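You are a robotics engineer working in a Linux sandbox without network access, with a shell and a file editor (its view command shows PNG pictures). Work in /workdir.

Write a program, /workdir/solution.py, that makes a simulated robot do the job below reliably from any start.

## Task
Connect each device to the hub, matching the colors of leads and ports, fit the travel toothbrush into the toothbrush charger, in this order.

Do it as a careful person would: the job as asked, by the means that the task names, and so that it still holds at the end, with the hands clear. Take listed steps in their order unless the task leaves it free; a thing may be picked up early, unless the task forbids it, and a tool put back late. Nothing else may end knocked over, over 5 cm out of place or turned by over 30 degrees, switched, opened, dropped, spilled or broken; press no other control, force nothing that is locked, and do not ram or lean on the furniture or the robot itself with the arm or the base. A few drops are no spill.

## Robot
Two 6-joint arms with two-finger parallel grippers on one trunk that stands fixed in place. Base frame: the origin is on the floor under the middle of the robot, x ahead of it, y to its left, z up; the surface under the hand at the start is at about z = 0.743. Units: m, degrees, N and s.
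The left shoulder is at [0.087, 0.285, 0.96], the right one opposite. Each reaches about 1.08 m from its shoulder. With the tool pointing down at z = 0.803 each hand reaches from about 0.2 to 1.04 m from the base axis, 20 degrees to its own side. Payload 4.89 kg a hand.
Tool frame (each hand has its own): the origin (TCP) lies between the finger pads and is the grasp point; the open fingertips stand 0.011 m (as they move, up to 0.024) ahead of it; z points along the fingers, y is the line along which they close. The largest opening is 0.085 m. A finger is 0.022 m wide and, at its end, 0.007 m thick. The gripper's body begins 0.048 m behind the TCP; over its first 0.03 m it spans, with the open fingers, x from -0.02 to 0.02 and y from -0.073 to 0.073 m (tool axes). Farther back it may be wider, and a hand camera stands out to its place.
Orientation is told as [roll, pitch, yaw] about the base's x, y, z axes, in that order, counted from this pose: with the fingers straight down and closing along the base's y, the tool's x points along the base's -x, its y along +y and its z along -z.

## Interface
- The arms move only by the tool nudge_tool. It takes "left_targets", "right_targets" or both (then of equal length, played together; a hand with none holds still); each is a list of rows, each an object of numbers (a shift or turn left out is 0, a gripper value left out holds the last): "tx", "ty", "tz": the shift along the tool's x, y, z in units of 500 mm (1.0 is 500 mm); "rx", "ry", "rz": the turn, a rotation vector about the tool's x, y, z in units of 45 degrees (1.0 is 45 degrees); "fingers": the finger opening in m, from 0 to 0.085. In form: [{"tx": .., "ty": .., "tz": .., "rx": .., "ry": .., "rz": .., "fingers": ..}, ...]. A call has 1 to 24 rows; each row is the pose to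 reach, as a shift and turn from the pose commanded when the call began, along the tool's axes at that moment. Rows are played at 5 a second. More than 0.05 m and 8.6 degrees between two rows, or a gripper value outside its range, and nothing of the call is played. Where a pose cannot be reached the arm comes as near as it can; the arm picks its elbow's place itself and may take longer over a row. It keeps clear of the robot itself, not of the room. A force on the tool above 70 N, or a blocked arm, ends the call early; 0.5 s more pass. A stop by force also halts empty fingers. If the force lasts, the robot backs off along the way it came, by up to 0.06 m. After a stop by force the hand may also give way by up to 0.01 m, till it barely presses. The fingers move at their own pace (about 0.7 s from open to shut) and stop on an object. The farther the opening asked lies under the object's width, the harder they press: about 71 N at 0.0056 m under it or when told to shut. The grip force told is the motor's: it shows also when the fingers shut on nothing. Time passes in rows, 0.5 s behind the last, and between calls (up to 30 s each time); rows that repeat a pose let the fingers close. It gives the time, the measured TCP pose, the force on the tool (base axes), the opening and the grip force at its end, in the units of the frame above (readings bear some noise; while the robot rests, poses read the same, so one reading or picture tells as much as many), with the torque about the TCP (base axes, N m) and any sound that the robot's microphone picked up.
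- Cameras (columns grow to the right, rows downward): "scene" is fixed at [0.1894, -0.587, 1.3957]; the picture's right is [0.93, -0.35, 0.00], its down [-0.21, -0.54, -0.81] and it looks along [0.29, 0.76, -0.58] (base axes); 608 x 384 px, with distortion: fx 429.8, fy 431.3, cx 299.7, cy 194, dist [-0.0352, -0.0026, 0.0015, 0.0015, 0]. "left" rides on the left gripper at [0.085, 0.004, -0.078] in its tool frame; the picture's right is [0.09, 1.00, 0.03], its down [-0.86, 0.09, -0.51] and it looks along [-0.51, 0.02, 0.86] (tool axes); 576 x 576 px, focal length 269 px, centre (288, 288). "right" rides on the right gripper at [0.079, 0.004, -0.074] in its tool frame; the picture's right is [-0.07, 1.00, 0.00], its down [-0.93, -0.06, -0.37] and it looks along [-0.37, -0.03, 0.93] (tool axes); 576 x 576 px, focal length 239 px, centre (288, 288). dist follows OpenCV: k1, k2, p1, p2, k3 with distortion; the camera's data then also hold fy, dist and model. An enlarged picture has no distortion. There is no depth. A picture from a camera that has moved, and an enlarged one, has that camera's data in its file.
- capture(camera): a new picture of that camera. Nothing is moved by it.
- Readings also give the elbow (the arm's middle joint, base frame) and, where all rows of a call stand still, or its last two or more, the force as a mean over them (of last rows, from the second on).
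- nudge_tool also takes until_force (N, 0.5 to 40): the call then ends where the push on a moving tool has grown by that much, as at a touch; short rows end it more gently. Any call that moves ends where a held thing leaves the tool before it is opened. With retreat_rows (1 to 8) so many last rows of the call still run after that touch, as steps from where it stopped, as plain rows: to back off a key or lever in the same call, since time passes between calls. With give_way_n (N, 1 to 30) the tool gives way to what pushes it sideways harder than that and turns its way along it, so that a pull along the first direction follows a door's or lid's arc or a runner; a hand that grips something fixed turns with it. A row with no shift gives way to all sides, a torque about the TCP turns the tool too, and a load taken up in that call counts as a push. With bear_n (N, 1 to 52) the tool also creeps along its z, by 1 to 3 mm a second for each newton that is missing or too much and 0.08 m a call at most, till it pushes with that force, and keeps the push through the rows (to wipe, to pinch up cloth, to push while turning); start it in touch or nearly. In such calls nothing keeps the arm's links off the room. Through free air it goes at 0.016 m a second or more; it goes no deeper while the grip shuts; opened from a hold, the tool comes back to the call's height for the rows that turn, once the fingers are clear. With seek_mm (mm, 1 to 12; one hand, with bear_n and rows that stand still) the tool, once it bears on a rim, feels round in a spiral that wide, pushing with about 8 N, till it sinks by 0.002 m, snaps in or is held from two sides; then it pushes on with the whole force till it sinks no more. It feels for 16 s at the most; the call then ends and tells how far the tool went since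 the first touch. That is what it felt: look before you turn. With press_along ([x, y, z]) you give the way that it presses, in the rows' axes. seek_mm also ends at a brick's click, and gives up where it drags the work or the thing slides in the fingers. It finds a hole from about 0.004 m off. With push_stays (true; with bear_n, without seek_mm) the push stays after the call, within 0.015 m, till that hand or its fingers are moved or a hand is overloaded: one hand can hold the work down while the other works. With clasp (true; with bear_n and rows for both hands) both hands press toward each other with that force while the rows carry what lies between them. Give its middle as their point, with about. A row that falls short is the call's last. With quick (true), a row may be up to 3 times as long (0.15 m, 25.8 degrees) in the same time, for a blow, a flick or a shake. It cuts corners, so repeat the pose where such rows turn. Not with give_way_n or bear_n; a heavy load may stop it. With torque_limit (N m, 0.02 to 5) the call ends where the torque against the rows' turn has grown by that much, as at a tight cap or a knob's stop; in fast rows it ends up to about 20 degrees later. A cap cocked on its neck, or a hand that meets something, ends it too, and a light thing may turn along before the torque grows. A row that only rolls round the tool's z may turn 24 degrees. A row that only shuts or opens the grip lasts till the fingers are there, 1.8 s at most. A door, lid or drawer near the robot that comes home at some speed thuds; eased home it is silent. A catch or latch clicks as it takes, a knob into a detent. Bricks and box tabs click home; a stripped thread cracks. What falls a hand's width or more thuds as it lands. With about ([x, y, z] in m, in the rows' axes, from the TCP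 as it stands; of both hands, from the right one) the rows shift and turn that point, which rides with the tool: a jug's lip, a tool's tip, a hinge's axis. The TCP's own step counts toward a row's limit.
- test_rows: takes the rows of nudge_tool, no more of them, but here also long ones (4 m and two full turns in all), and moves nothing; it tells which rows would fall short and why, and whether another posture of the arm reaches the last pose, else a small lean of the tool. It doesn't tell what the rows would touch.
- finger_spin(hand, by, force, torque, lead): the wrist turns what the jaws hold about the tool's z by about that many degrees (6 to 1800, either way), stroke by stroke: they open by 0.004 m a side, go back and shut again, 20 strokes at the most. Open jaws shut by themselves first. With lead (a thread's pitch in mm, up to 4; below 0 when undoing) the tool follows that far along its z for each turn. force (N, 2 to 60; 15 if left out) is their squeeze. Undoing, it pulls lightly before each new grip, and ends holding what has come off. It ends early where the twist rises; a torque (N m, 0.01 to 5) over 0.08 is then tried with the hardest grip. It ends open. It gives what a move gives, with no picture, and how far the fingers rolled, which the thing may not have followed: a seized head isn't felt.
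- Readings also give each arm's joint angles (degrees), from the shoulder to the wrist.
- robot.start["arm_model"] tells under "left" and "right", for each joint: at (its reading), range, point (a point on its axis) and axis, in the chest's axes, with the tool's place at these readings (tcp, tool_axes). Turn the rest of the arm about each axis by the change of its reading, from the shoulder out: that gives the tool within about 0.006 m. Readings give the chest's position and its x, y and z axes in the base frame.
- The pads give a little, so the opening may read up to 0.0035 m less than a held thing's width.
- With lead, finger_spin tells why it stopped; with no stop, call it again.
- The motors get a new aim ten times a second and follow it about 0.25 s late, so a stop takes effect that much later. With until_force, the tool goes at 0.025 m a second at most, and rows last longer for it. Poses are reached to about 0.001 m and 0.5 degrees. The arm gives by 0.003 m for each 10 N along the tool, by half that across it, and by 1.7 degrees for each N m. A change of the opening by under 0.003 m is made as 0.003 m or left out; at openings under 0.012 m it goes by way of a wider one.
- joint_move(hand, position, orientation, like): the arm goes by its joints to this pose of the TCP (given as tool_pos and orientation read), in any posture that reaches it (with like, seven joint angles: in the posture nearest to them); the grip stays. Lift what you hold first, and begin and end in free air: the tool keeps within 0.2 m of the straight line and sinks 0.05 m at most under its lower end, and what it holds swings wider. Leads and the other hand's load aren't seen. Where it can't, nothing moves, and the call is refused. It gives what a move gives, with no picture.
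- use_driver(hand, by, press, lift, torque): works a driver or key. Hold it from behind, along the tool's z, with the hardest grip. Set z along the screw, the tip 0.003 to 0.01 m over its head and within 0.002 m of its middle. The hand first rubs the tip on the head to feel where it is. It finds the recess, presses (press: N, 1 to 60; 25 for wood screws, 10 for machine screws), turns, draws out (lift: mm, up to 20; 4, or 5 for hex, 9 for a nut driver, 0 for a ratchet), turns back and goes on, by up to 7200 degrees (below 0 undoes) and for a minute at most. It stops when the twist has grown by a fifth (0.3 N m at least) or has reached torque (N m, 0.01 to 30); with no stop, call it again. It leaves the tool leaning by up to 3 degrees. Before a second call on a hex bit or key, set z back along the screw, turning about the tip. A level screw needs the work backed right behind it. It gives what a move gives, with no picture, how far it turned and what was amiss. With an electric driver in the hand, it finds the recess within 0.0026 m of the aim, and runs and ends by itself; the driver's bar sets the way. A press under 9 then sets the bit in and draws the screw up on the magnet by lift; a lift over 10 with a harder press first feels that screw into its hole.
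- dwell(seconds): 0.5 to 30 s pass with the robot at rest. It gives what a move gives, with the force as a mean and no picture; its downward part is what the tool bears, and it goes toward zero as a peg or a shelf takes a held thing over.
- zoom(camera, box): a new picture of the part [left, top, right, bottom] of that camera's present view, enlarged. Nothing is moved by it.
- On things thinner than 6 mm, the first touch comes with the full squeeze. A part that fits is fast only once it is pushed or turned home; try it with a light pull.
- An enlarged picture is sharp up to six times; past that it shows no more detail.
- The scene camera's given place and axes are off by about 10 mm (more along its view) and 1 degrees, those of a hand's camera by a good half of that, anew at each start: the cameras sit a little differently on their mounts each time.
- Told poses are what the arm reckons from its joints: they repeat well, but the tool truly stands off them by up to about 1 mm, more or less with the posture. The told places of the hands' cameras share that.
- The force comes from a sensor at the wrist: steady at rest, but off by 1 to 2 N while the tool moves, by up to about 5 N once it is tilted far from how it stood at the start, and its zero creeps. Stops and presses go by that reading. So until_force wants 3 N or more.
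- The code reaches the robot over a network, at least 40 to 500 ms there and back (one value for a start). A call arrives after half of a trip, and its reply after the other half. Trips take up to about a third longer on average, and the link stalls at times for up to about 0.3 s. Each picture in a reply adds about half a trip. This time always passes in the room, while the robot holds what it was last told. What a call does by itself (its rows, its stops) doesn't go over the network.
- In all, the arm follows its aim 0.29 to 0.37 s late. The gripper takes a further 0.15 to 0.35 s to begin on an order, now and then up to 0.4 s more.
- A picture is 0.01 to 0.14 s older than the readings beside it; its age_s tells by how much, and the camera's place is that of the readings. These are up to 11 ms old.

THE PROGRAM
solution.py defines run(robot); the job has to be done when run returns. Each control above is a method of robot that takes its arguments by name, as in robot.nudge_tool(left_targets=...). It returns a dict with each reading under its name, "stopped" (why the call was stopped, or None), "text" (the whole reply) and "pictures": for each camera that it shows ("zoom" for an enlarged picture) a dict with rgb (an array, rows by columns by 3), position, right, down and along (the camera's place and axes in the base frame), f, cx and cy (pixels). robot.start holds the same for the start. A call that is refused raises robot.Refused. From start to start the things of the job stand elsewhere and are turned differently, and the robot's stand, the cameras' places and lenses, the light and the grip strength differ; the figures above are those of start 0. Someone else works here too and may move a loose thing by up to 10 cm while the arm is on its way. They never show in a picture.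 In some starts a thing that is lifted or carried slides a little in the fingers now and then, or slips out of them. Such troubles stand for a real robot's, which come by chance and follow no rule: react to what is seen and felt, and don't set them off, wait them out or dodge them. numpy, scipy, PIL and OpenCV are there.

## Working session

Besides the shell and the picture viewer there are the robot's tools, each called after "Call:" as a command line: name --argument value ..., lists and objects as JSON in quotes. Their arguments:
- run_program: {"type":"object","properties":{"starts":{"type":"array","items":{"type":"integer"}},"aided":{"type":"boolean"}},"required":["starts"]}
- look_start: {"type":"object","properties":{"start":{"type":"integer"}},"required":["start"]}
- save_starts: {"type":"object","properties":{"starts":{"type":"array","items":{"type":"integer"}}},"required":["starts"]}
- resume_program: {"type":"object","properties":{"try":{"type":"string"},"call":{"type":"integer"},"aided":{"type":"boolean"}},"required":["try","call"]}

Start 0 reads:
time_s: 0.0
left_tool_pos: [0.5181, 0.3751, 1.0509]
left_orientation: [0.0, 0.0, 0.0]
left_ft_force: [0.0, 0.0, 0.0]
left_moment: [0.0, 0.0, 0.0]
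left_grip_width: 0.0853
left_finger_force: 0.0
left_joint angles: [-11.4, -5.5, 0.0, 108.9, 103.3, 90.0, -11.3]
left_elbow: [0.0209, 0.4049, 1.3829]
right_tool_pos: [0.5576, -0.0565, 1.0947]
right_orientation: [0.0, 0.0, 0.0]
right_ft_force: [0.0, 0.0, 0.0]
right_moment: [0.0, 0.0, 0.0]
right_grip_width: 0.0853
right_finger_force: 0.1
right_joint angles: [23.6, 15.1, 0.0, 79.8, 94.9, 90.0, 23.6]
right_elbow: [0.159, -0.369, 1.37]
chest position: [-0.0001, 0.0, 0.9602]
chest axes: [[1.0, 0.0, 0.0], [0.0, 1.0, 0.0], [0.0, 0.0, 1.0]]
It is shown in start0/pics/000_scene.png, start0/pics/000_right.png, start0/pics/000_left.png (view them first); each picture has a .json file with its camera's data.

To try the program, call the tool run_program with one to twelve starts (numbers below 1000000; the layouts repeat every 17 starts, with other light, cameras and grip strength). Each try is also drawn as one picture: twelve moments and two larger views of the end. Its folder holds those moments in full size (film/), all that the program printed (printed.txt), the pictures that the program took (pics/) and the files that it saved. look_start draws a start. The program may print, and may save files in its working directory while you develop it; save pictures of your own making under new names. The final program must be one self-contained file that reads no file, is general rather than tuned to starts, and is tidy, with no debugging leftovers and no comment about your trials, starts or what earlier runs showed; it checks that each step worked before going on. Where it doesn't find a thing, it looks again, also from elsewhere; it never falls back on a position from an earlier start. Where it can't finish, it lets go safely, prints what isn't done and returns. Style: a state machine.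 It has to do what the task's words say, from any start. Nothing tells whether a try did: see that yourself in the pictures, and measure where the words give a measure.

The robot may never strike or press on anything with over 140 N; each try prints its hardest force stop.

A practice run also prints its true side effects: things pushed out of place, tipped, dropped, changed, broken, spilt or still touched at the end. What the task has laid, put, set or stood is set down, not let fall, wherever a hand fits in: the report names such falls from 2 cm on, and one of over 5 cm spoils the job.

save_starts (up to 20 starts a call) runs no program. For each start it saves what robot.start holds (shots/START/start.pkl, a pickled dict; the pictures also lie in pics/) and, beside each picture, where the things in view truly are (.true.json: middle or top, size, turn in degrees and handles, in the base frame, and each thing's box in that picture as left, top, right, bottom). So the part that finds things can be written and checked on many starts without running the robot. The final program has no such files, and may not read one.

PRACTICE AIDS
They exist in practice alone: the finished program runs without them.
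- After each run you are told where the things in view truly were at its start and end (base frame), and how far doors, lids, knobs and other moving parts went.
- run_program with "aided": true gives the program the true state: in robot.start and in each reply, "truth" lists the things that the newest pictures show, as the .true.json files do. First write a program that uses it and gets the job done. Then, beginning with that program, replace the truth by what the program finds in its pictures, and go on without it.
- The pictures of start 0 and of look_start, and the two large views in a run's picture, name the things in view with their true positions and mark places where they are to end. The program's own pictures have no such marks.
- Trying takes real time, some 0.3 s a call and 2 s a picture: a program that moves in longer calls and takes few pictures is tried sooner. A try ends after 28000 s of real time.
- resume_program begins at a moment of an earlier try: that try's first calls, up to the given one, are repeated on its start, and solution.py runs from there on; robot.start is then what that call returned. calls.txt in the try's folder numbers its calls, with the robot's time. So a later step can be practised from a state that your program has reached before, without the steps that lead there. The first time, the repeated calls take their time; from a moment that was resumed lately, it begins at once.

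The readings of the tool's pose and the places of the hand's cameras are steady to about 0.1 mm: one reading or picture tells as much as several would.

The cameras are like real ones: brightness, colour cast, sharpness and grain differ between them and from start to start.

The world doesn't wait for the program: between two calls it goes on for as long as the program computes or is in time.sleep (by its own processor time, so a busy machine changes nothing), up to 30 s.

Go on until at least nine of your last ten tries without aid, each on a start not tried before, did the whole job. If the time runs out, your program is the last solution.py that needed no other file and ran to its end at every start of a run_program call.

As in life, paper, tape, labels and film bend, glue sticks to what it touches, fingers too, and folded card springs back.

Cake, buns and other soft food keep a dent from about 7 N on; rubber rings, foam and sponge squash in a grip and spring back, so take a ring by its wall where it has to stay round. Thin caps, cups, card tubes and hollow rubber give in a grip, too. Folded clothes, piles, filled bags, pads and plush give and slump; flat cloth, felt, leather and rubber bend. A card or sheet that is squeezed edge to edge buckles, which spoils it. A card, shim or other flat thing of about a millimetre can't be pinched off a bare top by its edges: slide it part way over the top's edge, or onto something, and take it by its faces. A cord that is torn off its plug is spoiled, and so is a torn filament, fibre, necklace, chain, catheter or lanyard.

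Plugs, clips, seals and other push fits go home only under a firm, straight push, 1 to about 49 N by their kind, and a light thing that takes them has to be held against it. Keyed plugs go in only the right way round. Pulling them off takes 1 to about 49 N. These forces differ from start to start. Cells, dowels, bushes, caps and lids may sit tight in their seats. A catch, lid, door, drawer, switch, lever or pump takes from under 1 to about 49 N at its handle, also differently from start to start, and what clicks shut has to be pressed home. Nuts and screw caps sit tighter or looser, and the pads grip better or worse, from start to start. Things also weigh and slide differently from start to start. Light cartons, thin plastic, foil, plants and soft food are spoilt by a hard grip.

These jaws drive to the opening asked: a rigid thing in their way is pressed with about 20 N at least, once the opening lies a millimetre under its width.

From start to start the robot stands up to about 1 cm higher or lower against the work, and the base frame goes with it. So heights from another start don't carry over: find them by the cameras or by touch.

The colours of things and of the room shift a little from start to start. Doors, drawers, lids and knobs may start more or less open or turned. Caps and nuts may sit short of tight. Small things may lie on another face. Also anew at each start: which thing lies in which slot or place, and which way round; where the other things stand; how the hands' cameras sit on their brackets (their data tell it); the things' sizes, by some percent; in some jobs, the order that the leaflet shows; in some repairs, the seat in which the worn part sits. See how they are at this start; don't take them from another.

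```bash
cd /workdir; ls -laR . | head -50; cat start0/pics/*.json; nproc; free -g; python3 -V
```

```text
.:
total 16
drwxr-xr-x  4 agent agent 4096 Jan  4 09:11 .
drwxr-xr-x 22 root  root  4096 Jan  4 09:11 ..
drwxr-xr-x  2 agent agent 4096 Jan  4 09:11 pics
drwxr-xr-x  3 agent agent 4096 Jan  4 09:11 start0

./pics:
total 8
drwxr-xr-x 2 agent agent 4096 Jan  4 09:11 .
drwxr-xr-x 4 agent agent 4096 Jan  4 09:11 ..

./start0:
total 12
drwxr-xr-x 3 agent agent 4096 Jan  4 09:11 .
drwxr-xr-x 4 agent agent 4096 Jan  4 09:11 ..
drwxr-xr-x 2 agent agent 4096 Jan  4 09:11 pics

./start0/pics:
total 1204
drwxr-xr-x 2 agent agent   4096 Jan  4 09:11 .
drwxr-xr-x 3 agent agent   4096 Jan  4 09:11 ..
-rw-r--r-- 1 agent agent    199 Jan  1  1970 000_left.json
-rw-r--r-- 1 agent agent 408222 Jan  1  1970 000_left.png
-rw-r--r-- 1 agent agent    200 Jan  1  1970 000_right.json
-rw-r--r-- 1 agent agent 501850 Jan  1  1970 000_right.png
-rw-r--r-- 1 agent agent    276 Jan  1  1970 000_scene.json
-rw-r--r-- 1 agent agent 297444 Jan  1  1970 000_scene.png
{"position": [0.4329, 0.3789, 1.1288], "right": [-0.0885, 0.9958, -0.0245], "down": [0.8582, 0.0887, 0.5055], "along": [0.5055, 0.0237, -0.8626], "f": 269.3, "cx": 288.0, "cy": 288.0, "age_s": 0.042}{"position": [0.479, -0.0526, 1.1693], "right": [0.0658, 0.9978, -0.0007], "down": [0.9254, -0.0608, 0.3741], "along": [0.3732, -0.0253, -0.9274], "f": 238.8, "cx": 288.0, "cy": 288.0, "age_s": 0.046}{"position": [0.1894, -0.587, 1.3957], "right": [0.9349, -0.355, 0.0], "down": [-0.2058, -0.5419, -0.8149], "along": [0.2893, 0.7618, -0.5796], "f": 429.8, "cx": 299.7, "cy": 194.0, "fy": 431.3, "dist": [-0.0352, -0.0026, 0.0015, 0.0015, 0], "model": "radial", "age_s": 0.039}2
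               total        used        free      shared  buff/cache   available
Mem:               3           0           3           0           0           3
Swap:              0           0           0
Python 3.13.15
```

View /workdir/start0/pics/000_scene.png

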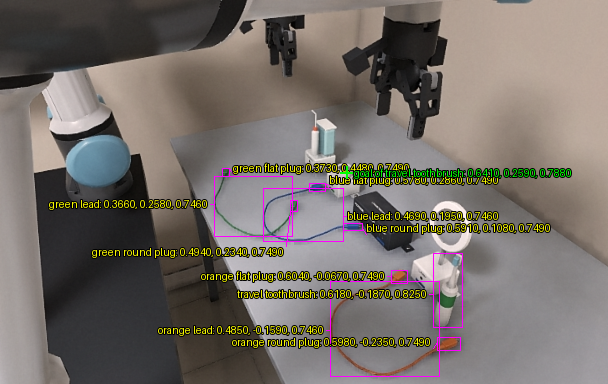

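View /workdir/start0/pics/000_right.png

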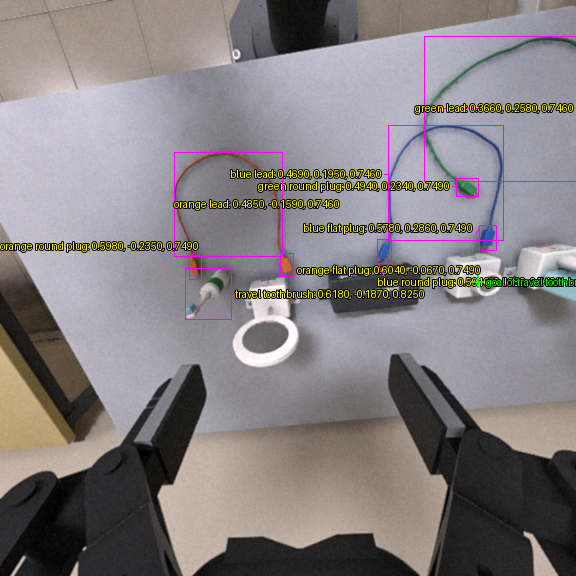

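View /workdir/start0/pics/000_left.png

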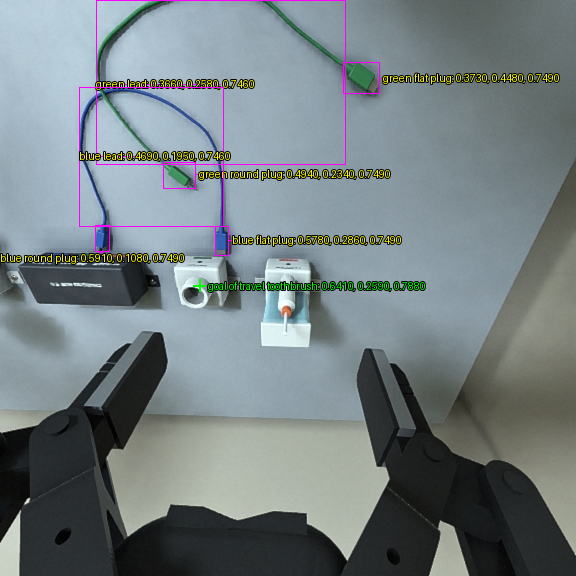

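Call:
save_starts --starts '[0,1,2,3,4,5,6,7,8,9,10,11,12,13,14,15,16]'

```text
shots/0: start.pkl, pics/000_scene.true.json, pics/000_right.true.json, pics/000_left.true.json
shots/1: start.pkl, pics/000_scene.true.json, pics/000_right.true.json, pics/000_left.true.json
shots/2: start.pkl, pics/000_scene.true.json, pics/000_right.true.json, pics/000_left.true.json
shots/3: start.pkl, pics/000_scene.true.json, pics/000_right.true.json, pics/000_left.true.json
shots/4: start.pkl, pics/000_scene.true.json, pics/000_right.true.json, pics/000_left.true.json
shots/5: start.pkl, pics/000_scene.true.json, pics/000_right.true.json, pics/000_left.true.json
shots/6: start.pkl, pics/000_scene.true.json, pics/000_right.true.json, pics/000_left.true.json
shots/7: start.pkl, pics/000_scene.true.json, pics/000_right.true.json, pics/000_left.true.json
shots/8: start.pkl, pics/000_scene.true.json, pics/000_right.true.json, pics/000_left.true.json
shots/9: start.pkl, pics/000_scene.true.json, pics/000_right.true.json, pics/000_left.true.json
shots/10: start.pkl, pics/000_scene.true.json, pics/000_right.true.json, pics/000_left.true.json
shots/11: start.pkl, pics/000_scene.true.json, pics/000_right.true.json, pics/000_left.true.json
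shots/12: start.pkl, pics/000_scene.true.json, pics/000_right.true.json, pics/000_left.true.json
shots/13: start.pkl, pics/000_scene.true.json, pics/000_right.true.json, pics/000_left.true.json
shots/14: start.pkl, pics/000_scene.true.json, pics/000_right.true.json, pics/000_left.true.json
shots/15: start.pkl, pics/000_scene.true.json, pics/000_right.true.json, pics/000_left.true.json
shots/16: start.pkl, pics/000_scene.true.json, pics/000_right.true.json, pics/000_left.true.json
```

```bash
cd /workdir; ls -R shots/0; cat shots/0/pics/*.true.json; python3 -c "
import pickle
s=pickle.load(open('shots/0/start.pkl','rb'))
for k,v in s.items():
    if k=='pictures':
        for c,p in v.items(): print(c,{a:(b if a!='rgb' else b.shape) for a,b in p.items()})
    else: print(k,v)
"; pip list 2>/dev/null
```

```text
shots/0:
pics
start.pkl

shots/0/pics:
000_left.json
000_left.png
000_left.true.json
000_right.json
000_right.png
000_right.true.json
000_scene.json
000_scene.png
000_scene.true.json
{"time_s": 0.0, "things": [{"name": "green lead", "centre": [0.366, 0.258, 0.746], "corners": [[0.384, 0.157, 0.748], [0.482, 0.218, 0.749], [0.365, 0.43, 0.749], [0.318, 0.337, 0.745]], "top_z": 0.749, "box": [96, 0, 345, 164]}, {"name": "green flat plug", "centre": [0.373, 0.448, 0.749], "size": [0.016, 0.012, 0.044], "yaw": -24.0, "tilt": 90, "foot_top_z": [0.743, 0.755], "box": [343, 62, 379, 93]}, {"name": "green round plug", "centre": [0.494, 0.234, 0.749], "size": [0.012, 0.012, 0.044], "yaw": -35.0, "tilt": 90, "foot_top_z": [0.743, 0.756], "box": [163, 162, 195, 188]}, {"name": "orange lead", "centre": [0.485, -0.159, 0.746], "corners": [[0.578, -0.236, 0.749], [0.585, -0.074, 0.749], [0.452, -0.092, 0.745], [0.443, -0.224, 0.745]], "top_z": 0.749}, {"name": "orange flat plug",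 "centre": [0.604, -0.067, 0.749], "size": [0.016, 0.012, 0.044], "yaw": -71.0, "tilt": 90, "foot_top_z": [0.743, 0.755]}, {"name": "orange round plug", "centre": [0.598, -0.235, 0.749], "size": [0.012, 0.012, 0.044], "yaw": -88.0, "tilt": 90, "foot_top_z": [0.743, 0.756]}, {"name": "blue lead", "centre": [0.469, 0.195, 0.746], "corners": [[0.425, 0.133, 0.745], [0.572, 0.115, 0.749], [0.558, 0.287, 0.749], [0.438, 0.269, 0.745]], "top_z": 0.749, "box": [79, 87, 223, 226]}, {"name": "blue flat plug", "centre": [0.578, 0.286, 0.749], "size": [0.016, 0.012, 0.044], "yaw": -92.0, "tilt": 90, "foot_top_z": [0.743, 0.755], "box": [215, 226, 228, 255]}, {"name": "blue round plug", "centre": [0.591, 0.108, 0.749], "size": [0.012, 0.012, 0.044], "yaw": -111.0, "tilt": 90, "foot_top_z": [0.743, 0.756], "box": [95, 225, 109, 251]}, {"name": "travel toothbrush", "centre": [0.618, -0.187, 0.825], "size": [0.026, 0.026, 0.163], "yaw": -69.0, "tilt": 0, "foot_top_z": [0.743, 0.907]}, {"name": "toothbrush charger", "top": [0.641, 0.259, 0.788], "size": [0.029, 0.029], "yaw": -86.0}]}{"time_s": 0.0, "things": [{"name": "green lead", "centre": [0.366, 0.258, 0.746], "corners": [[0.384, 0.157, 0.748], [0.482, 0.218, 0.749], [0.365, 0.43, 0.749], [0.318, 0.337, 0.745]], "top_z": 0.749, "box": [424, 36, 576, 181]}, {"name": "green flat plug", "centre": [0.373, 0.448, 0.749], "size": [0.016, 0.012, 0.044], "yaw": -24.0, "tilt": 90, "foot_top_z": [0.743, 0.755]}, {"name": "green round plug", "centre": [0.494, 0.234, 0.749], "size": [0.012, 0.012, 0.044], "yaw": -35.0, "tilt": 90, "foot_top_z": [0.743, 0.756], "box": [456, 178, 478, 196]}, {"name": "orange lead", "centre": [0.485, -0.159, 0.746], "corners": [[0.578, -0.236, 0.749], [0.585, -0.074, 0.749], [0.452, -0.092, 0.745], [0.443, -0.224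, 0.745]], "top_z": 0.749, "box": [174, 152, 282, 256]}, {"name": "orange flat plug", "centre": [0.604, -0.067, 0.749], "size": [0.016, 0.012, 0.044], "yaw": -71.0, "tilt": 90, "foot_top_z": [0.743, 0.755], "box": [280, 253, 293, 276]}, {"name": "orange round plug", "centre": [0.598, -0.235, 0.749], "size": [0.012, 0.012, 0.044], "yaw": -88.0, "tilt": 90, "foot_top_z": [0.743, 0.756], "box": [189, 255, 201, 279]}, {"name": "blue lead", "centre": [0.469, 0.195, 0.746], "corners": [[0.425, 0.133, 0.745], [0.572, 0.115, 0.749], [0.558, 0.287, 0.749], [0.438, 0.269, 0.745]], "top_z": 0.749, "box": [388, 125, 503, 240]}, {"name": "blue flat plug", "centre": [0.578, 0.286, 0.749], "size": [0.016, 0.012, 0.044], "yaw": -92.0, "tilt": 90, "foot_top_z": [0.743, 0.755], "box": [479, 225, 496, 250]}, {"name": "blue round plug", "centre": [0.591, 0.108, 0.749], "size": [0.012, 0.012, 0.044], "yaw": -111.0, "tilt": 90, "foot_top_z": [0.743, 0.756], "box": [377, 239, 391, 263]}, {"name": "travel toothbrush", "centre": [0.618, -0.187, 0.825], "size": [0.026, 0.026, 0.163], "yaw": -69.0, "tilt": 0, "foot_top_z": [0.743, 0.907], "box": [185, 268, 231, 319]}, {"name": "toothbrush charger", "top": [0.641, 0.259, 0.788], "size": [0.029, 0.029], "yaw": -86.0}]}{"time_s": 0.0, "things": [{"name": "green lead", "centre": [0.366, 0.258, 0.746], "corners": [[0.384, 0.157, 0.748], [0.482, 0.218, 0.749], [0.365, 0.43, 0.749], [0.318, 0.337, 0.745]], "top_z": 0.749, "box": [214, 176, 292, 236]}, {"name": "green flat plug", "centre": [0.373, 0.448, 0.749], "size": [0.016, 0.012, 0.044], "yaw": -24.0, "tilt": 90, "foot_top_z": [0.743, 0.755], "box": [222, 168, 229, 176]}, {"name": "green round plug", "centre": [0.494, 0.234, 0.749], "size": [0.012, 0.012, 0.044], "yaw": -35.0, "tilt": 90, "foot_top_z":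 [0.743, 0.756], "box": [290, 200, 297, 211]}, {"name": "orange lead", "centre": [0.485, -0.159, 0.746], "corners": [[0.578, -0.236, 0.749], [0.585, -0.074, 0.749], [0.452, -0.092, 0.745], [0.443, -0.224, 0.745]], "top_z": 0.749, "box": [330, 281, 439, 376]}, {"name": "orange flat plug", "centre": [0.604, -0.067, 0.749], "size": [0.016, 0.012, 0.044], "yaw": -71.0, "tilt": 90, "foot_top_z": [0.743, 0.755], "box": [391, 270, 407, 283]}, {"name": "orange round plug", "centre": [0.598, -0.235, 0.749], "size": [0.012, 0.012, 0.044], "yaw": -88.0, "tilt": 90, "foot_top_z": [0.743, 0.756], "box": [437, 337, 460, 350]}, {"name": "blue lead", "centre": [0.469, 0.195, 0.746], "corners": [[0.425, 0.133, 0.745], [0.572, 0.115, 0.749], [0.558, 0.287, 0.749], [0.438, 0.269, 0.745]], "top_z": 0.749, "box": [263, 188, 343, 241]}, {"name": "blue flat plug", "centre": [0.578, 0.286, 0.749], "size": [0.016, 0.012, 0.044], "yaw": -92.0, "tilt": 90, "foot_top_z": [0.743, 0.755], "box": [309, 183, 325, 191]}, {"name": "blue round plug", "centre": [0.591, 0.108, 0.749], "size": [0.012, 0.012, 0.044], "yaw": -111.0, "tilt": 90, "foot_top_z": [0.743, 0.756], "box": [343, 223, 362, 230]}, {"name": "travel toothbrush", "centre": [0.618, -0.187, 0.825], "size": [0.026, 0.026, 0.163], "yaw": -69.0, "tilt": 0, "foot_top_z": [0.743, 0.907], "box": [433, 253, 462, 327]}, {"name": "toothbrush charger", "top": [0.641, 0.259, 0.788], "size": [0.029, 0.029], "yaw": -86.0}]}stopped None
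text time_s: 0.0
left_tool_pos: [0.5181, 0.3751, 1.0509]
left_orientation: [0.0, 0.0, 0.0]
left_ft_force: [0.0, 0.0, 0.0]
left_moment: [0.0, 0.0, 0.0]
left_grip_width: 0.0853
left_finger_force: 0.0
left_joint angles: [-11.4, -5.5, 0.0, 108.9, 103.3, 90.0, -11.3]
left_elbow: [0.0209, 0.4049, 1.3829]
right_tool_pos: [0.5576, -0.0565, 1.0947]
right_orientation: [0.0, 0.0, 0.0]
right_ft_force: [0.0, 0.0, 0.0]
right_moment: [0.0, 0.0, 0.0]
right_grip_width: 0.0853
right_finger_force: 0.1
right_joint angles: [23.6, 15.1, 0.0, 79.8, 94.9, 90.0, 23.6]
right_elbow: [0.159, -0.369, 1.37]
chest position: [-0.0001, 0.0, 0.9602]
chest axes: [[1.0, 0.0, 0.0], [0.0, 1.0, 0.0], [0.0, 0.0, 1.0]]
time_s 0.0
left_tool_pos [0.5181, 0.3751, 1.0509]
left_orientation [0.0, 0.0, 0.0]
left_ft_force [0.0, 0.0, 0.0]
left_moment [0.0, 0.0, 0.0]
left_grip_width 0.0853
left_finger_force 0.0
left_joint angles [-11.4, -5.5, 0.0, 108.9, 103.3, 90.0, -11.3]
left_elbow [0.0209, 0.4049, 1.3829]
right_tool_pos [0.5576, -0.0565, 1.0947]
right_orientation [0.0, 0.0, 0.0]
right_ft_force [0.0, 0.0, 0.0]
right_moment [0.0, 0.0, 0.0]
right_grip_width 0.0853
right_finger_force 0.1
right_joint angles [23.6, 15.1, 0.0, 79.8, 94.9, 90.0, 23.6]
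right_elbow [0.159, -0.369, 1.37]
chest position [-0.0001, 0.0, 0.9602]
chest axes [[1.0, 0.0, 0.0], [0.0, 1.0, 0.0], [0.0, 0.0, 1.0]]
scene {'position': array([ 0.1894, -0.587 ,  1.3957]), 'right': array([ 0.9349, -0.355 ,  0.    ]), 'down': array([-0.2058, -0.5419, -0.8149]), 'along': array([ 0.2893,  0.7618, -0.5796]), 'f': 429.8, 'cx': 299.7, 'cy': 194.0, 'fy': 431.3, 'dist': array([-0.0352, -0.0026,  0.0015,  0.0015,  0.    ]), 'model': 'radial', 'age_s': 0.039, 'rgb': (384, 608, 3)}
right {'position': array([ 0.479 , -0.0526,  1.1693]), 'right': array([ 6.580e-02,  9.978e-01, -7.000e-04]), 'down': array([ 0.9254, -0.0608,  0.3741]), 'along': array([ 0.3732, -0.0253, -0.9274]), 'f': 238.8, 'cx': 288.0, 'cy': 288.0, 'age_s': 0.046, 'rgb': (576, 576, 3)}
left {'position': array([0.4329, 0.3789, 1.1288]), 'right': array([-0.0885,  0.9958, -0.0245]), 'down': array([0.8582, 0.0887, 0.5055]), 'along': array([ 0.5055,  0.0237, -0.8626]), 'f': 269.3, 'cx': 288.0, 'cy': 288.0, 'age_s': 0.042, 'rgb': (576, 576, 3)}
arm_model {'left': {'at': [-11.36, -5.53, 0.0, 108.87, 103.35, 90.0, -11.35], 'range': [[-170.0, 170.0], [-95.0, 112.0], [0.0, 0.0], [2.0, 164.0], [-66.0, 273.0], [-170.0, 170.0], [-175.0, 175.0]], 'point': [[0.06, 0.42, 0.0], [0.0872, 0.2847, 0.0], [0.0872, 0.2847, 0.0], [0.0212, 0.4051, 0.423], [0.3952, 0.4802, 0.3326], [0.4202, 0.3557, 0.3326], [0.5183, 0.3754, 0.2326]], 'axis': [[0.0, 0.0, -1.0], [-0.197, 0.9804, 0.0], [0.0, 0.0, 0.0], [-0.197, 0.9804, 0.0], [0.197, -0.9804, 0.0], [0.9804, 0.197, 0.0001], [-0.0001, -0.0001, 1.0]], 'slides': [False, False, False, False, False, False, False], 'tcp': [0.5183, 0.3754, 0.0905], 'tool_axes': [[-1.0, -0.0003, -0.0001], [-0.0003, 1.0, 0.0001], [0.0001, 0.0001, -1.0]]}, 'right': {'at': [23.57, 15.11, 0.0, 79.8, 94.91, 89.98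, 23.58], 'range': [[-170.0, 170.0], [-95.0, 112.0], [0.0, 0.0], [2.0, 164.0], [-66.0, 273.0], [-170.0, 170.0], [-175.0, 175.0]], 'point': [[0.06, -0.42, 0.0], [0.0048, -0.2935, 0.0], [0.0048, -0.2935, 0.0], [0.1588, -0.3693, 0.4103], [0.5167, -0.2131, 0.3768], [0.4659, -0.0967, 0.3768], [0.5576, -0.0567, 0.2768]], 'axis': [[0.0, 0.0, 1.0], [-0.3999, 0.9165, 0.0], [0.0, 0.0, 0.0], [-0.3999, 0.9165, 0.0], [0.3999, -0.9165, 0.0], [-0.9165, -0.3999, 0.0], [-0.0002, 0.0003, -1.0]], 'slides': [False, False, False, False, False, False, False], 'tcp': [0.5575, -0.0566, 0.1347], 'tool_axes': [[-1.0, 0.0001, 0.0002], [0.0001, 1.0, 0.0003], [-0.0002, 0.0003, -1.0]]}}
```

View /workdir/v/m0.png

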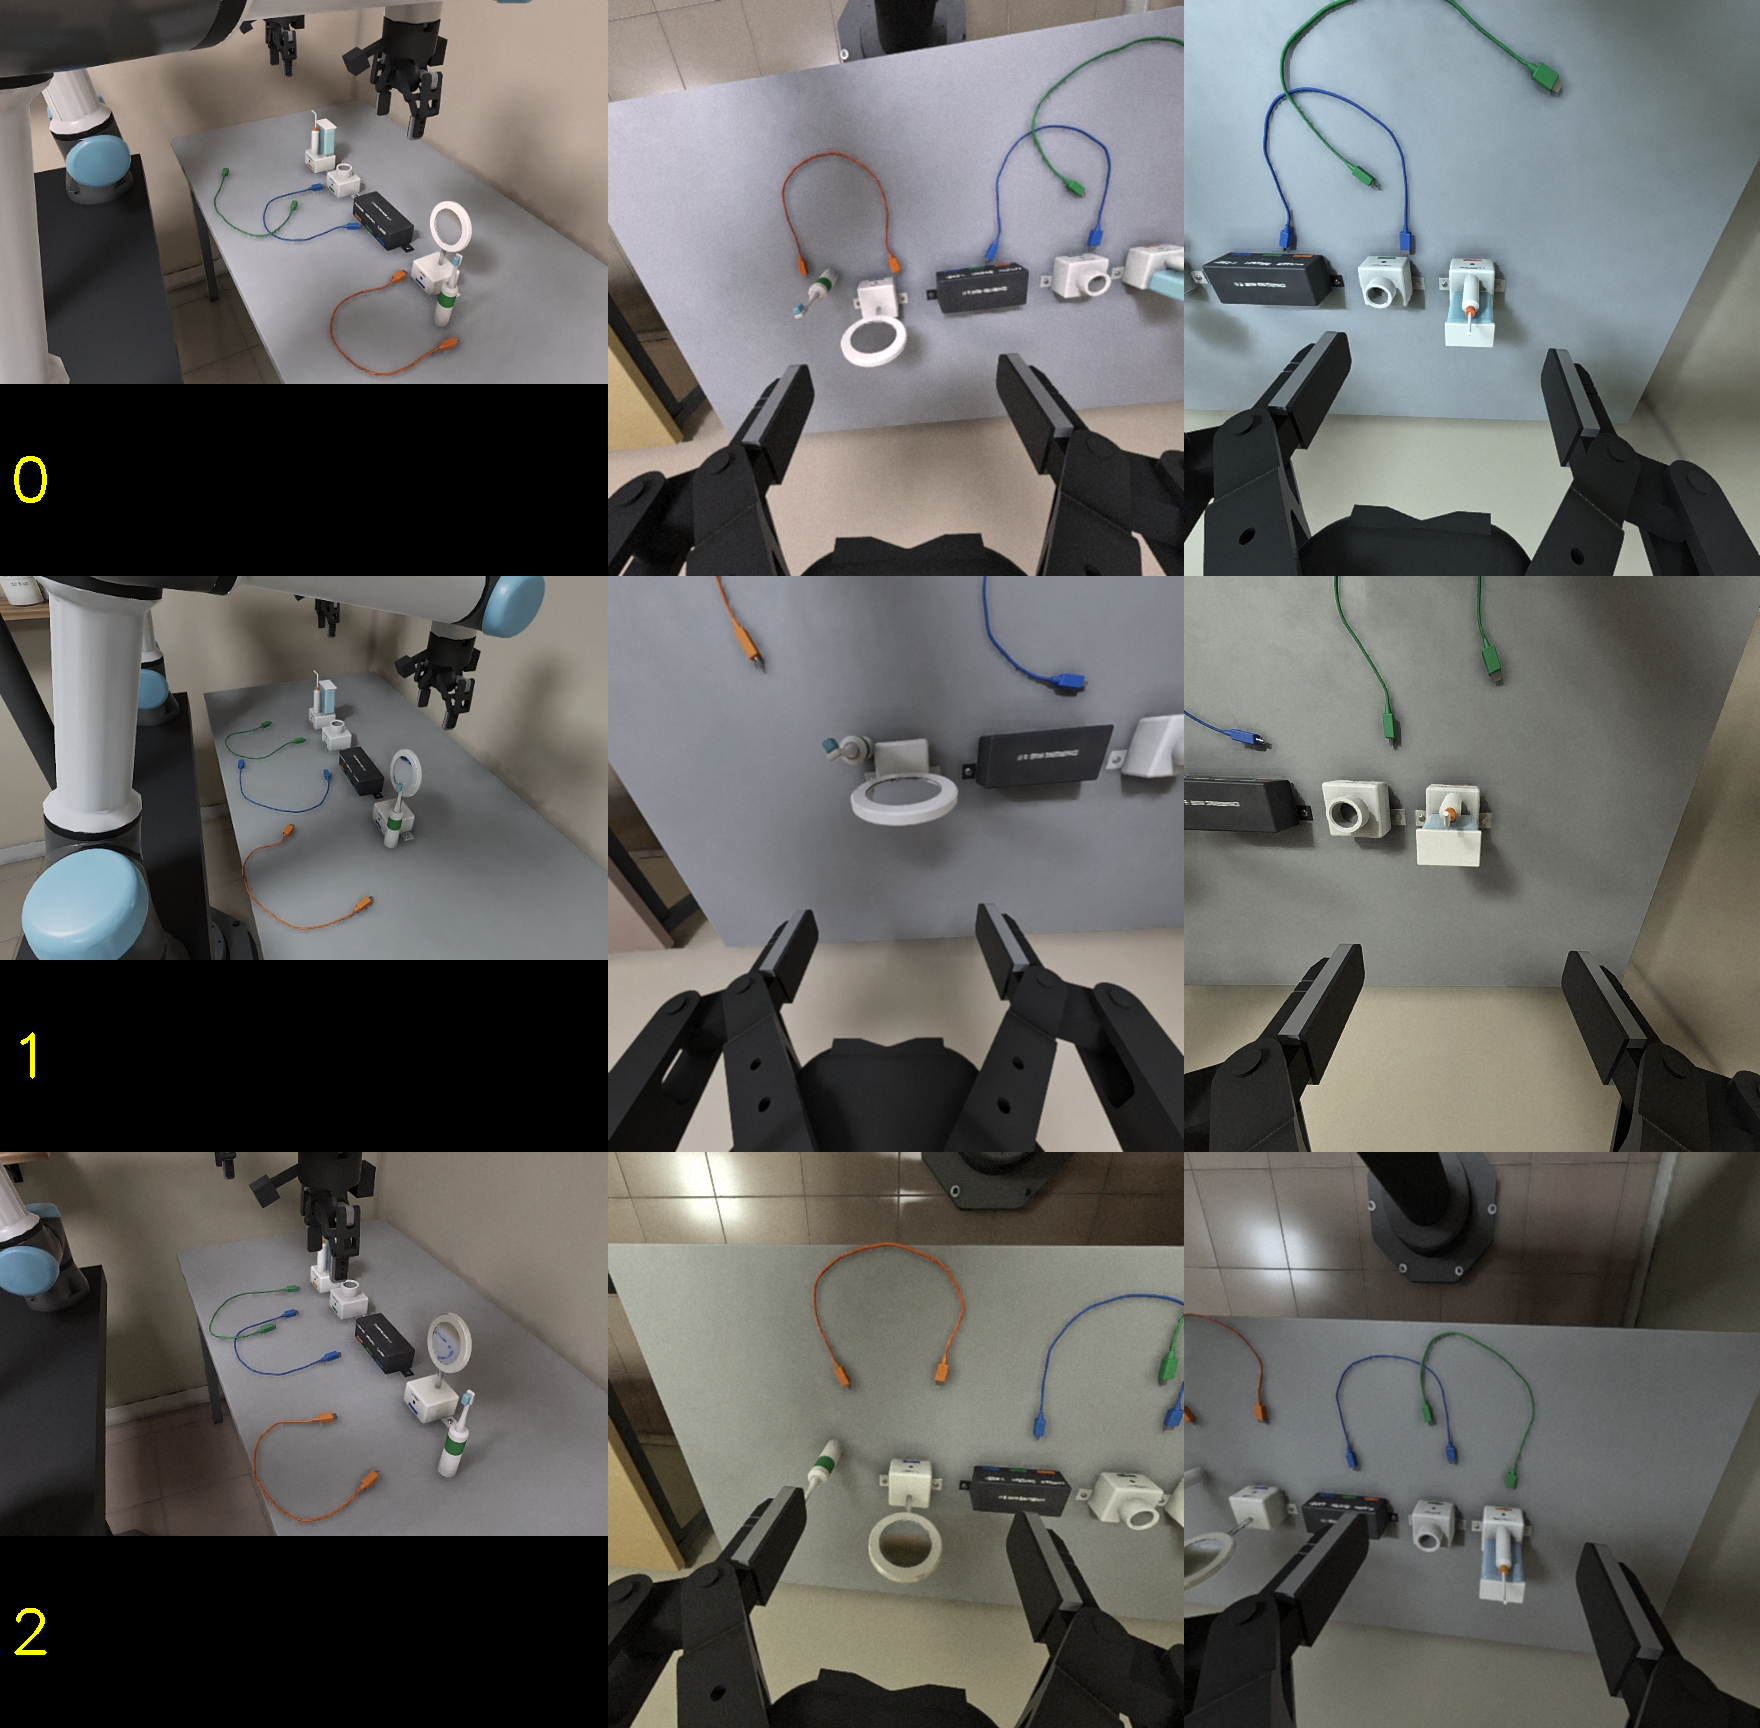

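View /workdir/v/m1.png

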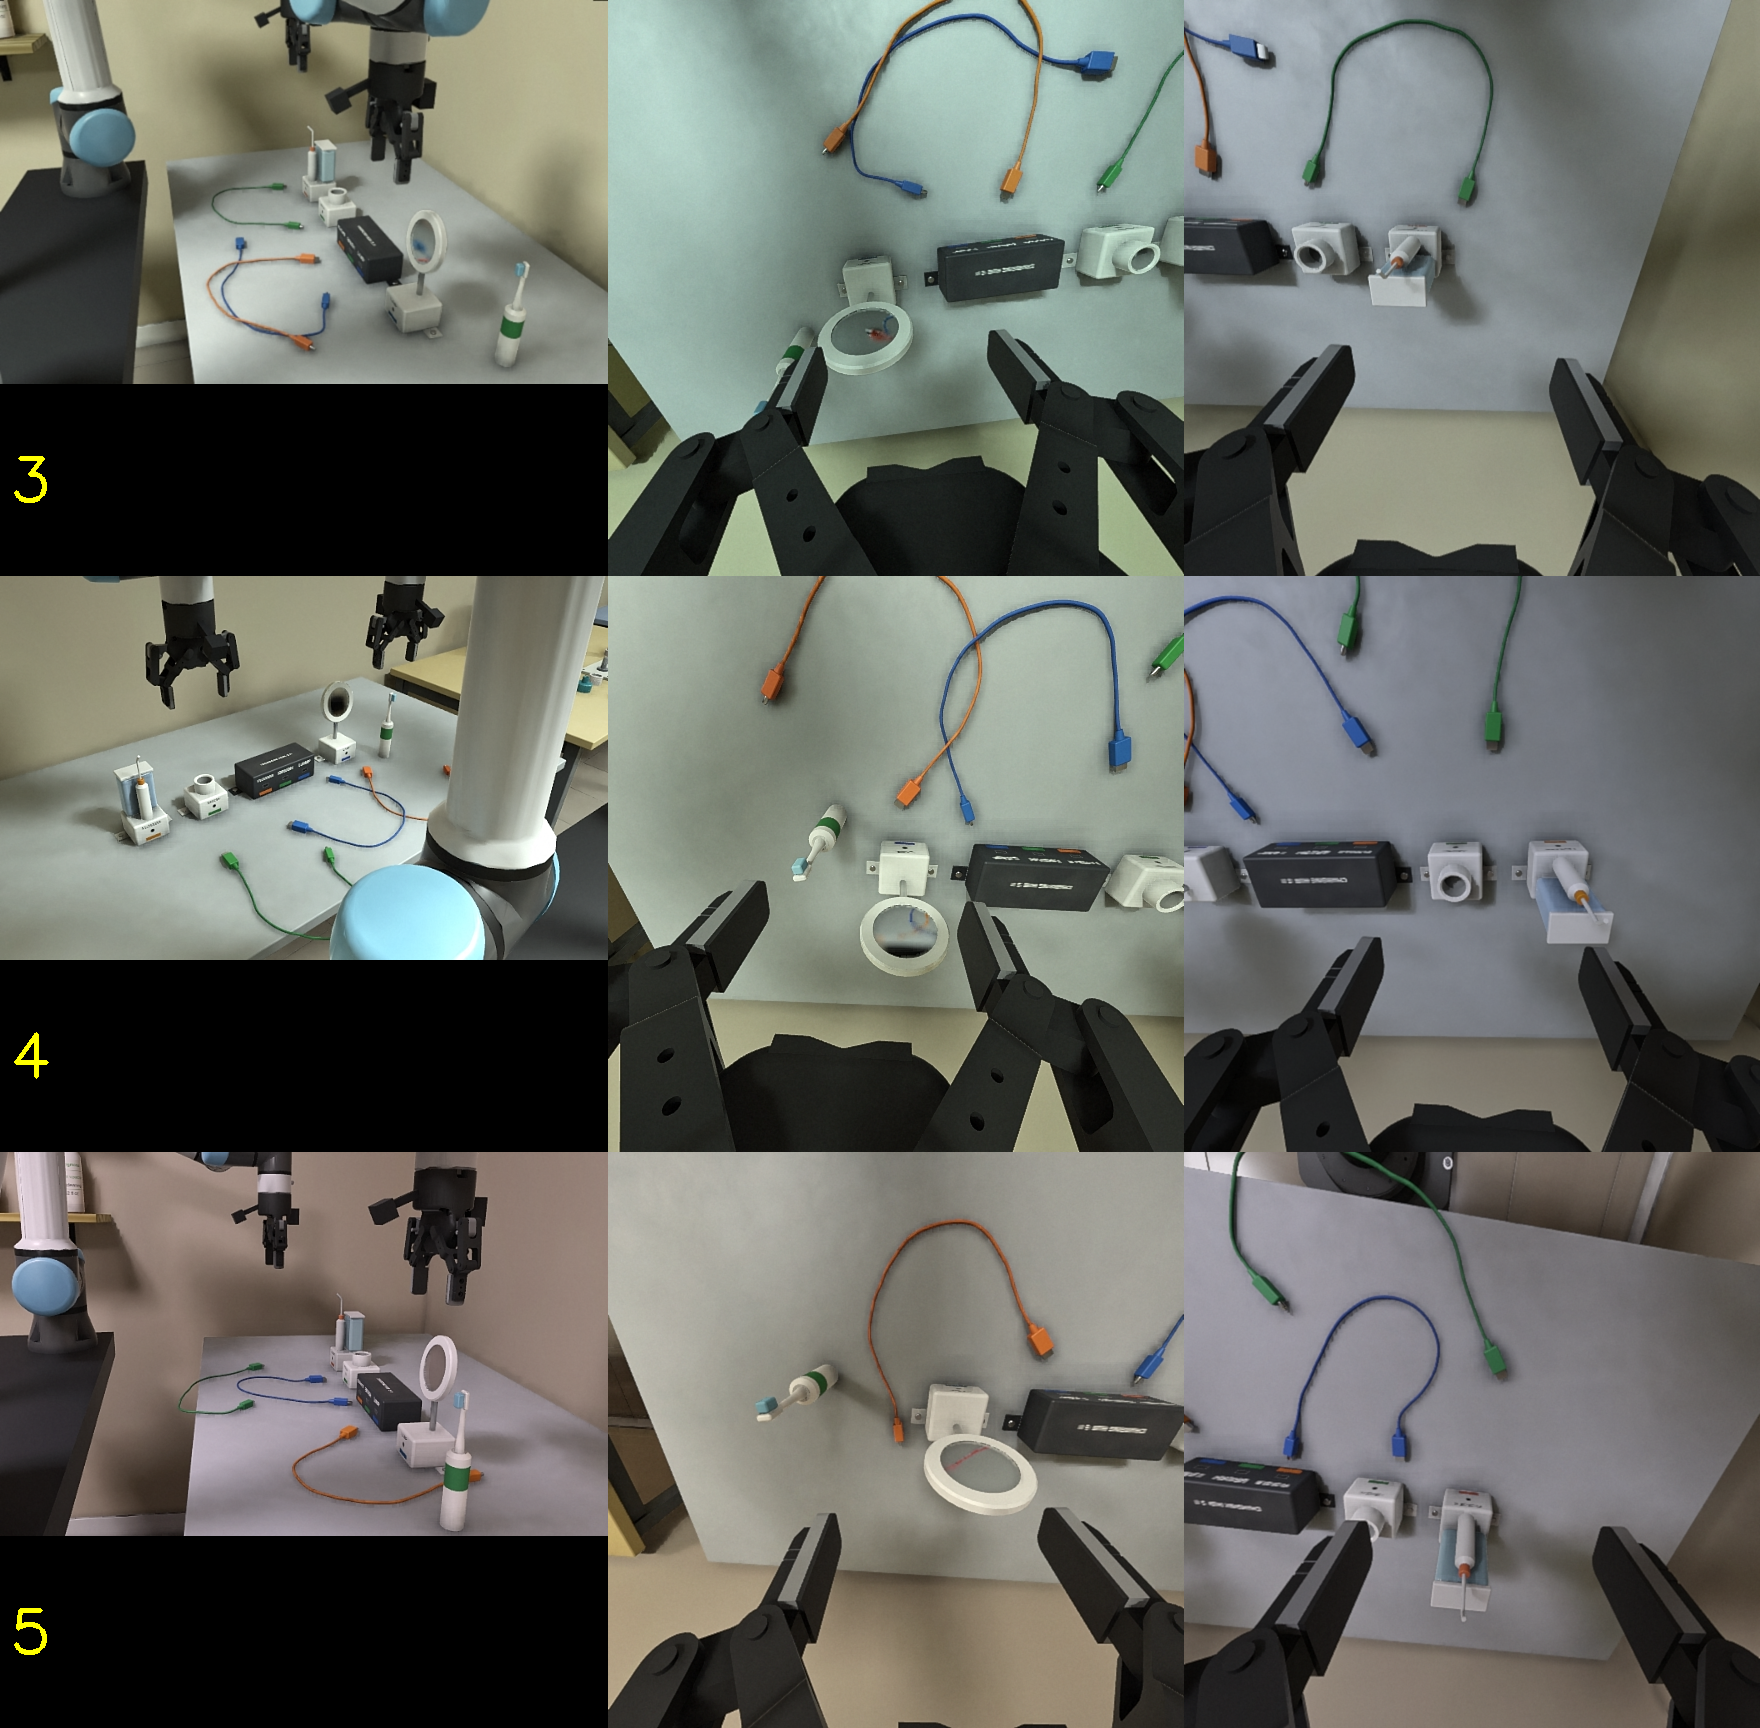

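```bash
cd /workdir; cat > mont2.py <<'E'
import pickle,numpy as np,cv2,sys,json
from PIL import Image
def ld(i): return pickle.load(open(f'shots/{i}/start.pkl','rb'))
ims=[]
for i in range(6,17):
    im=ld(i)['pictures']['scene']['rgb'].copy(); cv2.putText(im,str(i),(10,360),0,1,(255,255,0),2); ims.append(im)
ims.append(ims[0]*0)
Image.fromarray(np.vstack([np.hstack(ims[k:k+3]) for k in range(0,12,3)])).save('v/sc.png')
for i in range(17):
    T={}
    for c in ['scene','left','right']:
        for t in json.load(open(f'shots/{i}/pics/000_{c}.true.json'))['things']: T[t['name']]=t
    print(i, ' | '.join(f"{''.join(w[0] for w in n.split())} {t.get('centre',t.get('top'))} {t['yaw']:.0f} {t.get('tilt')}" for n,t in T.items() if 'lead' not in n).replace(', ',','), T['travel toothbrush']['size'],T['toothbrush charger']['size'],T['blue flat plug']['size'],T['blue round plug']['size'])
E
python3 mont2.py
```

```text
0 gfp [0.373,0.448,0.749] -24 90 | grp [0.494,0.234,0.749] -35 90 | ofp [0.604,-0.067,0.749] -71 90 | orp [0.598,-0.235,0.749] -88 90 | bfp [0.578,0.286,0.749] -92 90 | brp [0.591,0.108,0.749] -111 90 | tt [0.618,-0.187,0.825] -69 0 | tc [0.641,0.259,0.788] -86 None [0.026, 0.026, 0.163] [0.029, 0.029] [0.016, 0.012, 0.044] [0.012, 0.012, 0.044]
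1 gfp [0.397,0.356,0.739] -64 90 | grp [0.477,0.23,0.74] -87 90 | ofp [0.352,-0.129,0.739] -43 90 | orp [0.442,-0.353,0.74] -68 90 | bfp [0.287,0.157,0.739] -13 90 | brp [0.503,0.043,0.74] -9 90 | tt [0.562,-0.226,0.821] -62 0 | tc [0.583,0.187,0.782] -89 None [0.029, 0.029, 0.177] [0.031, 0.031] [0.016, 0.012, 0.044] [0.013, 0.013, 0.048]
2 gfp [0.641,0.334,0.754] -99 90 | grp [0.532,0.179,0.755] -76 90 | ofp [0.562,-0.129,0.754] -96 90 | orp [0.581,-0.281,0.755] -62 90 | bfp [0.602,0.223,0.754] -80 90 | brp [0.637,0.036,0.755] -80 90 | tt [0.714,-0.3,0.838] -74 0 | tc [0.745,0.2,0.798] -88 None [0.029, 0.029, 0.18] [0.032, 0.032] [0.016, 0.012, 0.043] [0.013, 0.013, 0.049]
3 gfp [0.487,0.441,0.737] -107 90 | grp [0.481,0.228,0.737] -120 90 | ofp [0.476,0.09,0.737] -111 90 | orp [0.411,-0.14,0.737] -140 88 | bfp [0.356,0.179,0.737] -6 90 | brp [0.473,-0.046,0.737] -21 90 | tt [0.689,-0.238,0.815] -97 0 | tc [0.583,0.244,0.777] -88 None [0.027, 0.027, 0.169] [0.03, 0.03] [0.017, 0.013, 0.047] [0.013, 0.013, 0.046]
4 gfp [0.478,0.371,0.741] -91 90 | grp [0.394,0.216,0.741] -114 90 | ofp [0.568,-0.034,0.742] -122 89 | orp [0.471,-0.197,0.741] -121 90 | bfp [0.488,0.213,0.741] -59 90 | brp [0.584,0.049,0.741] -59 90 | tt [0.611,-0.127,0.818] -74 0 | tc [0.653,0.332,0.78] -87 None [0.027, 0.027, 0.167] [0.03, 0.03] [0.018, 0.014, 0.05] [0.012, 0.012, 0.045]
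5 gfp [0.501,0.327,0.748] -63 90 | grp [0.437,0.081,0.748] -52 90 | ofp [0.583,-0.086,0.748] -53 90 | orp [0.698,-0.267,0.748] -86 90 | bfp [0.616,0.205,0.748] -93 90 | brp [0.621,0.057,0.748] -112 90 | tt [0.612,-0.36,0.827] -86 0 | tc [0.708,0.167,0.788] -96 None [0.028, 0.028, 0.171] [0.03, 0.03] [0.018, 0.013, 0.049] [0.013, 0.013, 0.046]
6 gfp [0.498,0.395,0.754] -88 90 | grp [0.453,0.193,0.754] -113 90 | ofp [0.381,0.017,0.754] -55 90 | orp [0.421,-0.203,0.754] -70 90 | bfp [0.43,0.098,0.754] -52 90 | brp [0.501,-0.143,0.754] -85 90 | tt [0.766,-0.231,0.829] -112 0 | tc [0.613,0.184,0.793] -84 None [0.026, 0.026, 0.163] [0.029, 0.029] [0.016, 0.012, 0.044] [0.012, 0.012, 0.044]
7 gfp [0.651,0.276,0.739] -121 90 | grp [0.57,0.102,0.739] -117 90 | ofp [0.49,-0.273,0.739] -151 90 | orp [0.47,-0.401,0.739] -138 90 | bfp [0.561,0.069,0.739] -64 90 | brp [0.65,-0.181,0.739] -107 90 | tt [0.744,-0.375,0.819] -100 0 | tc [0.704,0.087,0.78] -96 None [0.028, 0.028, 0.173] [0.031, 0.031] [0.017, 0.013, 0.046] [0.013, 0.013, 0.047]
8 gfp [0.571,0.222,0.746] -107 90 | grp [0.547,0.028,0.746] -105 90 | ofp [0.354,-0.124,0.746] -87 90 | orp [0.468,-0.416,0.746] -122 90 | bfp [0.578,0.124,0.746] -106 90 | brp [0.562,-0.106,0.746] -111 90 | tt [0.537,-0.35,0.825] -104 0 | tc [0.691,0.102,0.786] -95 None [0.027, 0.027, 0.169] [0.03, 0.03] [0.016, 0.012, 0.043] [0.013, 0.013, 0.046]
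9 gfp [0.521,0.268,0.74] -61 90 | grp [0.608,0.145,0.74] -67 90 | ofp [0.427,-0.022,0.74] -55 90 | orp [0.389,-0.249,0.74] -70 90 | bfp [0.52,0.04,0.74] -88 90 | brp [0.462,-0.079,0.74] -50 90 | tt [0.725,-0.361,0.818] -94 0 | tc [0.677,0.09,0.78] -95 None [0.027, 0.027, 0.168] [0.03, 0.03] [0.017, 0.013, 0.046] [0.013, 0.013, 0.046]
10 gfp [0.483,0.272,0.744] -91 90 | grp [0.549,0.084,0.744] -58 90 | ofp [0.556,-0.211,0.744] -77 90 | orp [0.583,-0.346,0.744] -69 90 | bfp [0.511,-0.022,0.744] -83 90 | brp [0.573,-0.099,0.744] -61 90 | tt [0.572,-0.272,0.824] -98 0 | tc [0.668,0.131,0.785] -94 None [0.028, 0.028, 0.173] [0.031, 0.031] [0.018, 0.014, 0.05] [0.013, 0.013, 0.047]
11 gfp [0.509,0.385,0.741] -86 90 | grp [0.462,0.2,0.741] -126 90 | ofp [0.451,-0.02,0.741] -112 90 | orp [0.392,-0.252,0.741] -61 90 | bfp [0.522,0.113,0.741] -58 90 | brp [0.486,-0.098,0.741] -82 90 | tt [0.521,-0.324,0.82] -94 0 | tc [0.648,0.145,0.781] -94 None [0.028, 0.028, 0.171] [0.03, 0.03] [0.017, 0.013, 0.048] [0.013, 0.013, 0.046]
12 gfp [0.408,0.375,0.755] -29 90 | grp [0.591,0.183,0.755] -77 90 | ofp [0.641,0.021,0.755] -48 90 | orp [0.714,-0.221,0.755] -78 90 | bfp [0.552,0.315,0.755] -111 90 | brp [0.444,0.073,0.755] -107 90 | tt [0.644,-0.069,0.839] -66 0 | tc [0.671,0.348,0.798] -86 None [0.029, 0.029, 0.181] [0.032, 0.032] [0.017, 0.013, 0.046] [0.013, 0.013, 0.049]
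13 gfp [0.712,0.36,0.756] -116 90 | grp [0.628,0.124,0.757] -121 90 | ofp [0.651,0.035,0.756] -142 90 | orp [0.597,-0.207,0.757] -107 90 | bfp [0.708,0.149,0.756] -116 90 | brp [0.627,-0.022,0.757] -116 90 | tt [0.883,-0.256,0.843] -68 0 | tc [0.785,0.217,0.801] -86 None [0.03, 0.03, 0.186] [0.033, 0.033] [0.017, 0.013, 0.048] [0.014, 0.014, 0.051]
14 gfp [0.31,0.419,0.748] -56 90 | grp [0.417,0.262,0.748] -56 90 | ofp [0.448,-0.088,0.748] -36 90 | orp [0.498,-0.287,0.748] -70 90 | bfp [0.531,0.201,0.748] -151 90 | brp [0.4,0.009,0.748] -148 90 | tt [0.46,-0.208,0.824] -91 0 | tc [0.572,0.274,0.787] -84 None [0.027, 0.027, 0.165] [0.029, 0.029] [0.017, 0.013, 0.046] [0.012, 0.012, 0.045]
15 gfp [0.579,0.25,0.753] -76 90 | grp [0.633,0.102,0.753] -83 90 | ofp [0.425,-0.132,0.753] -125 90 | orp [0.452,-0.312,0.753] -109 90 | bfp [0.525,0.16,0.753] -28 90 | brp [0.584,-0.025,0.753] -85 90 | tt [0.617,-0.283,0.835] -67 0 | tc [0.689,0.182,0.795] -91 None [0.029, 0.029, 0.176] [0.031, 0.031] [0.018, 0.013, 0.049] [0.013, 0.013, 0.048]
16 gfp [0.486,0.33,0.738] -101 90 | grp [0.412,0.133,0.738] -124 90 | ofp [0.412,-0.281,0.738] -136 90 | orp [0.444,-0.439,0.738] -113 90 | bfp [0.414,0.092,0.738] -68 90 | brp [0.421,-0.083,0.738] -84 90 | tt [0.589,-0.395,0.821] -91 0 | tc [0.555,0.117,0.78] -92 None [0.029, 0.029, 0.179] [0.032, 0.032] [0.017, 0.013, 0.048] [0.013, 0.013, 0.049]
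```

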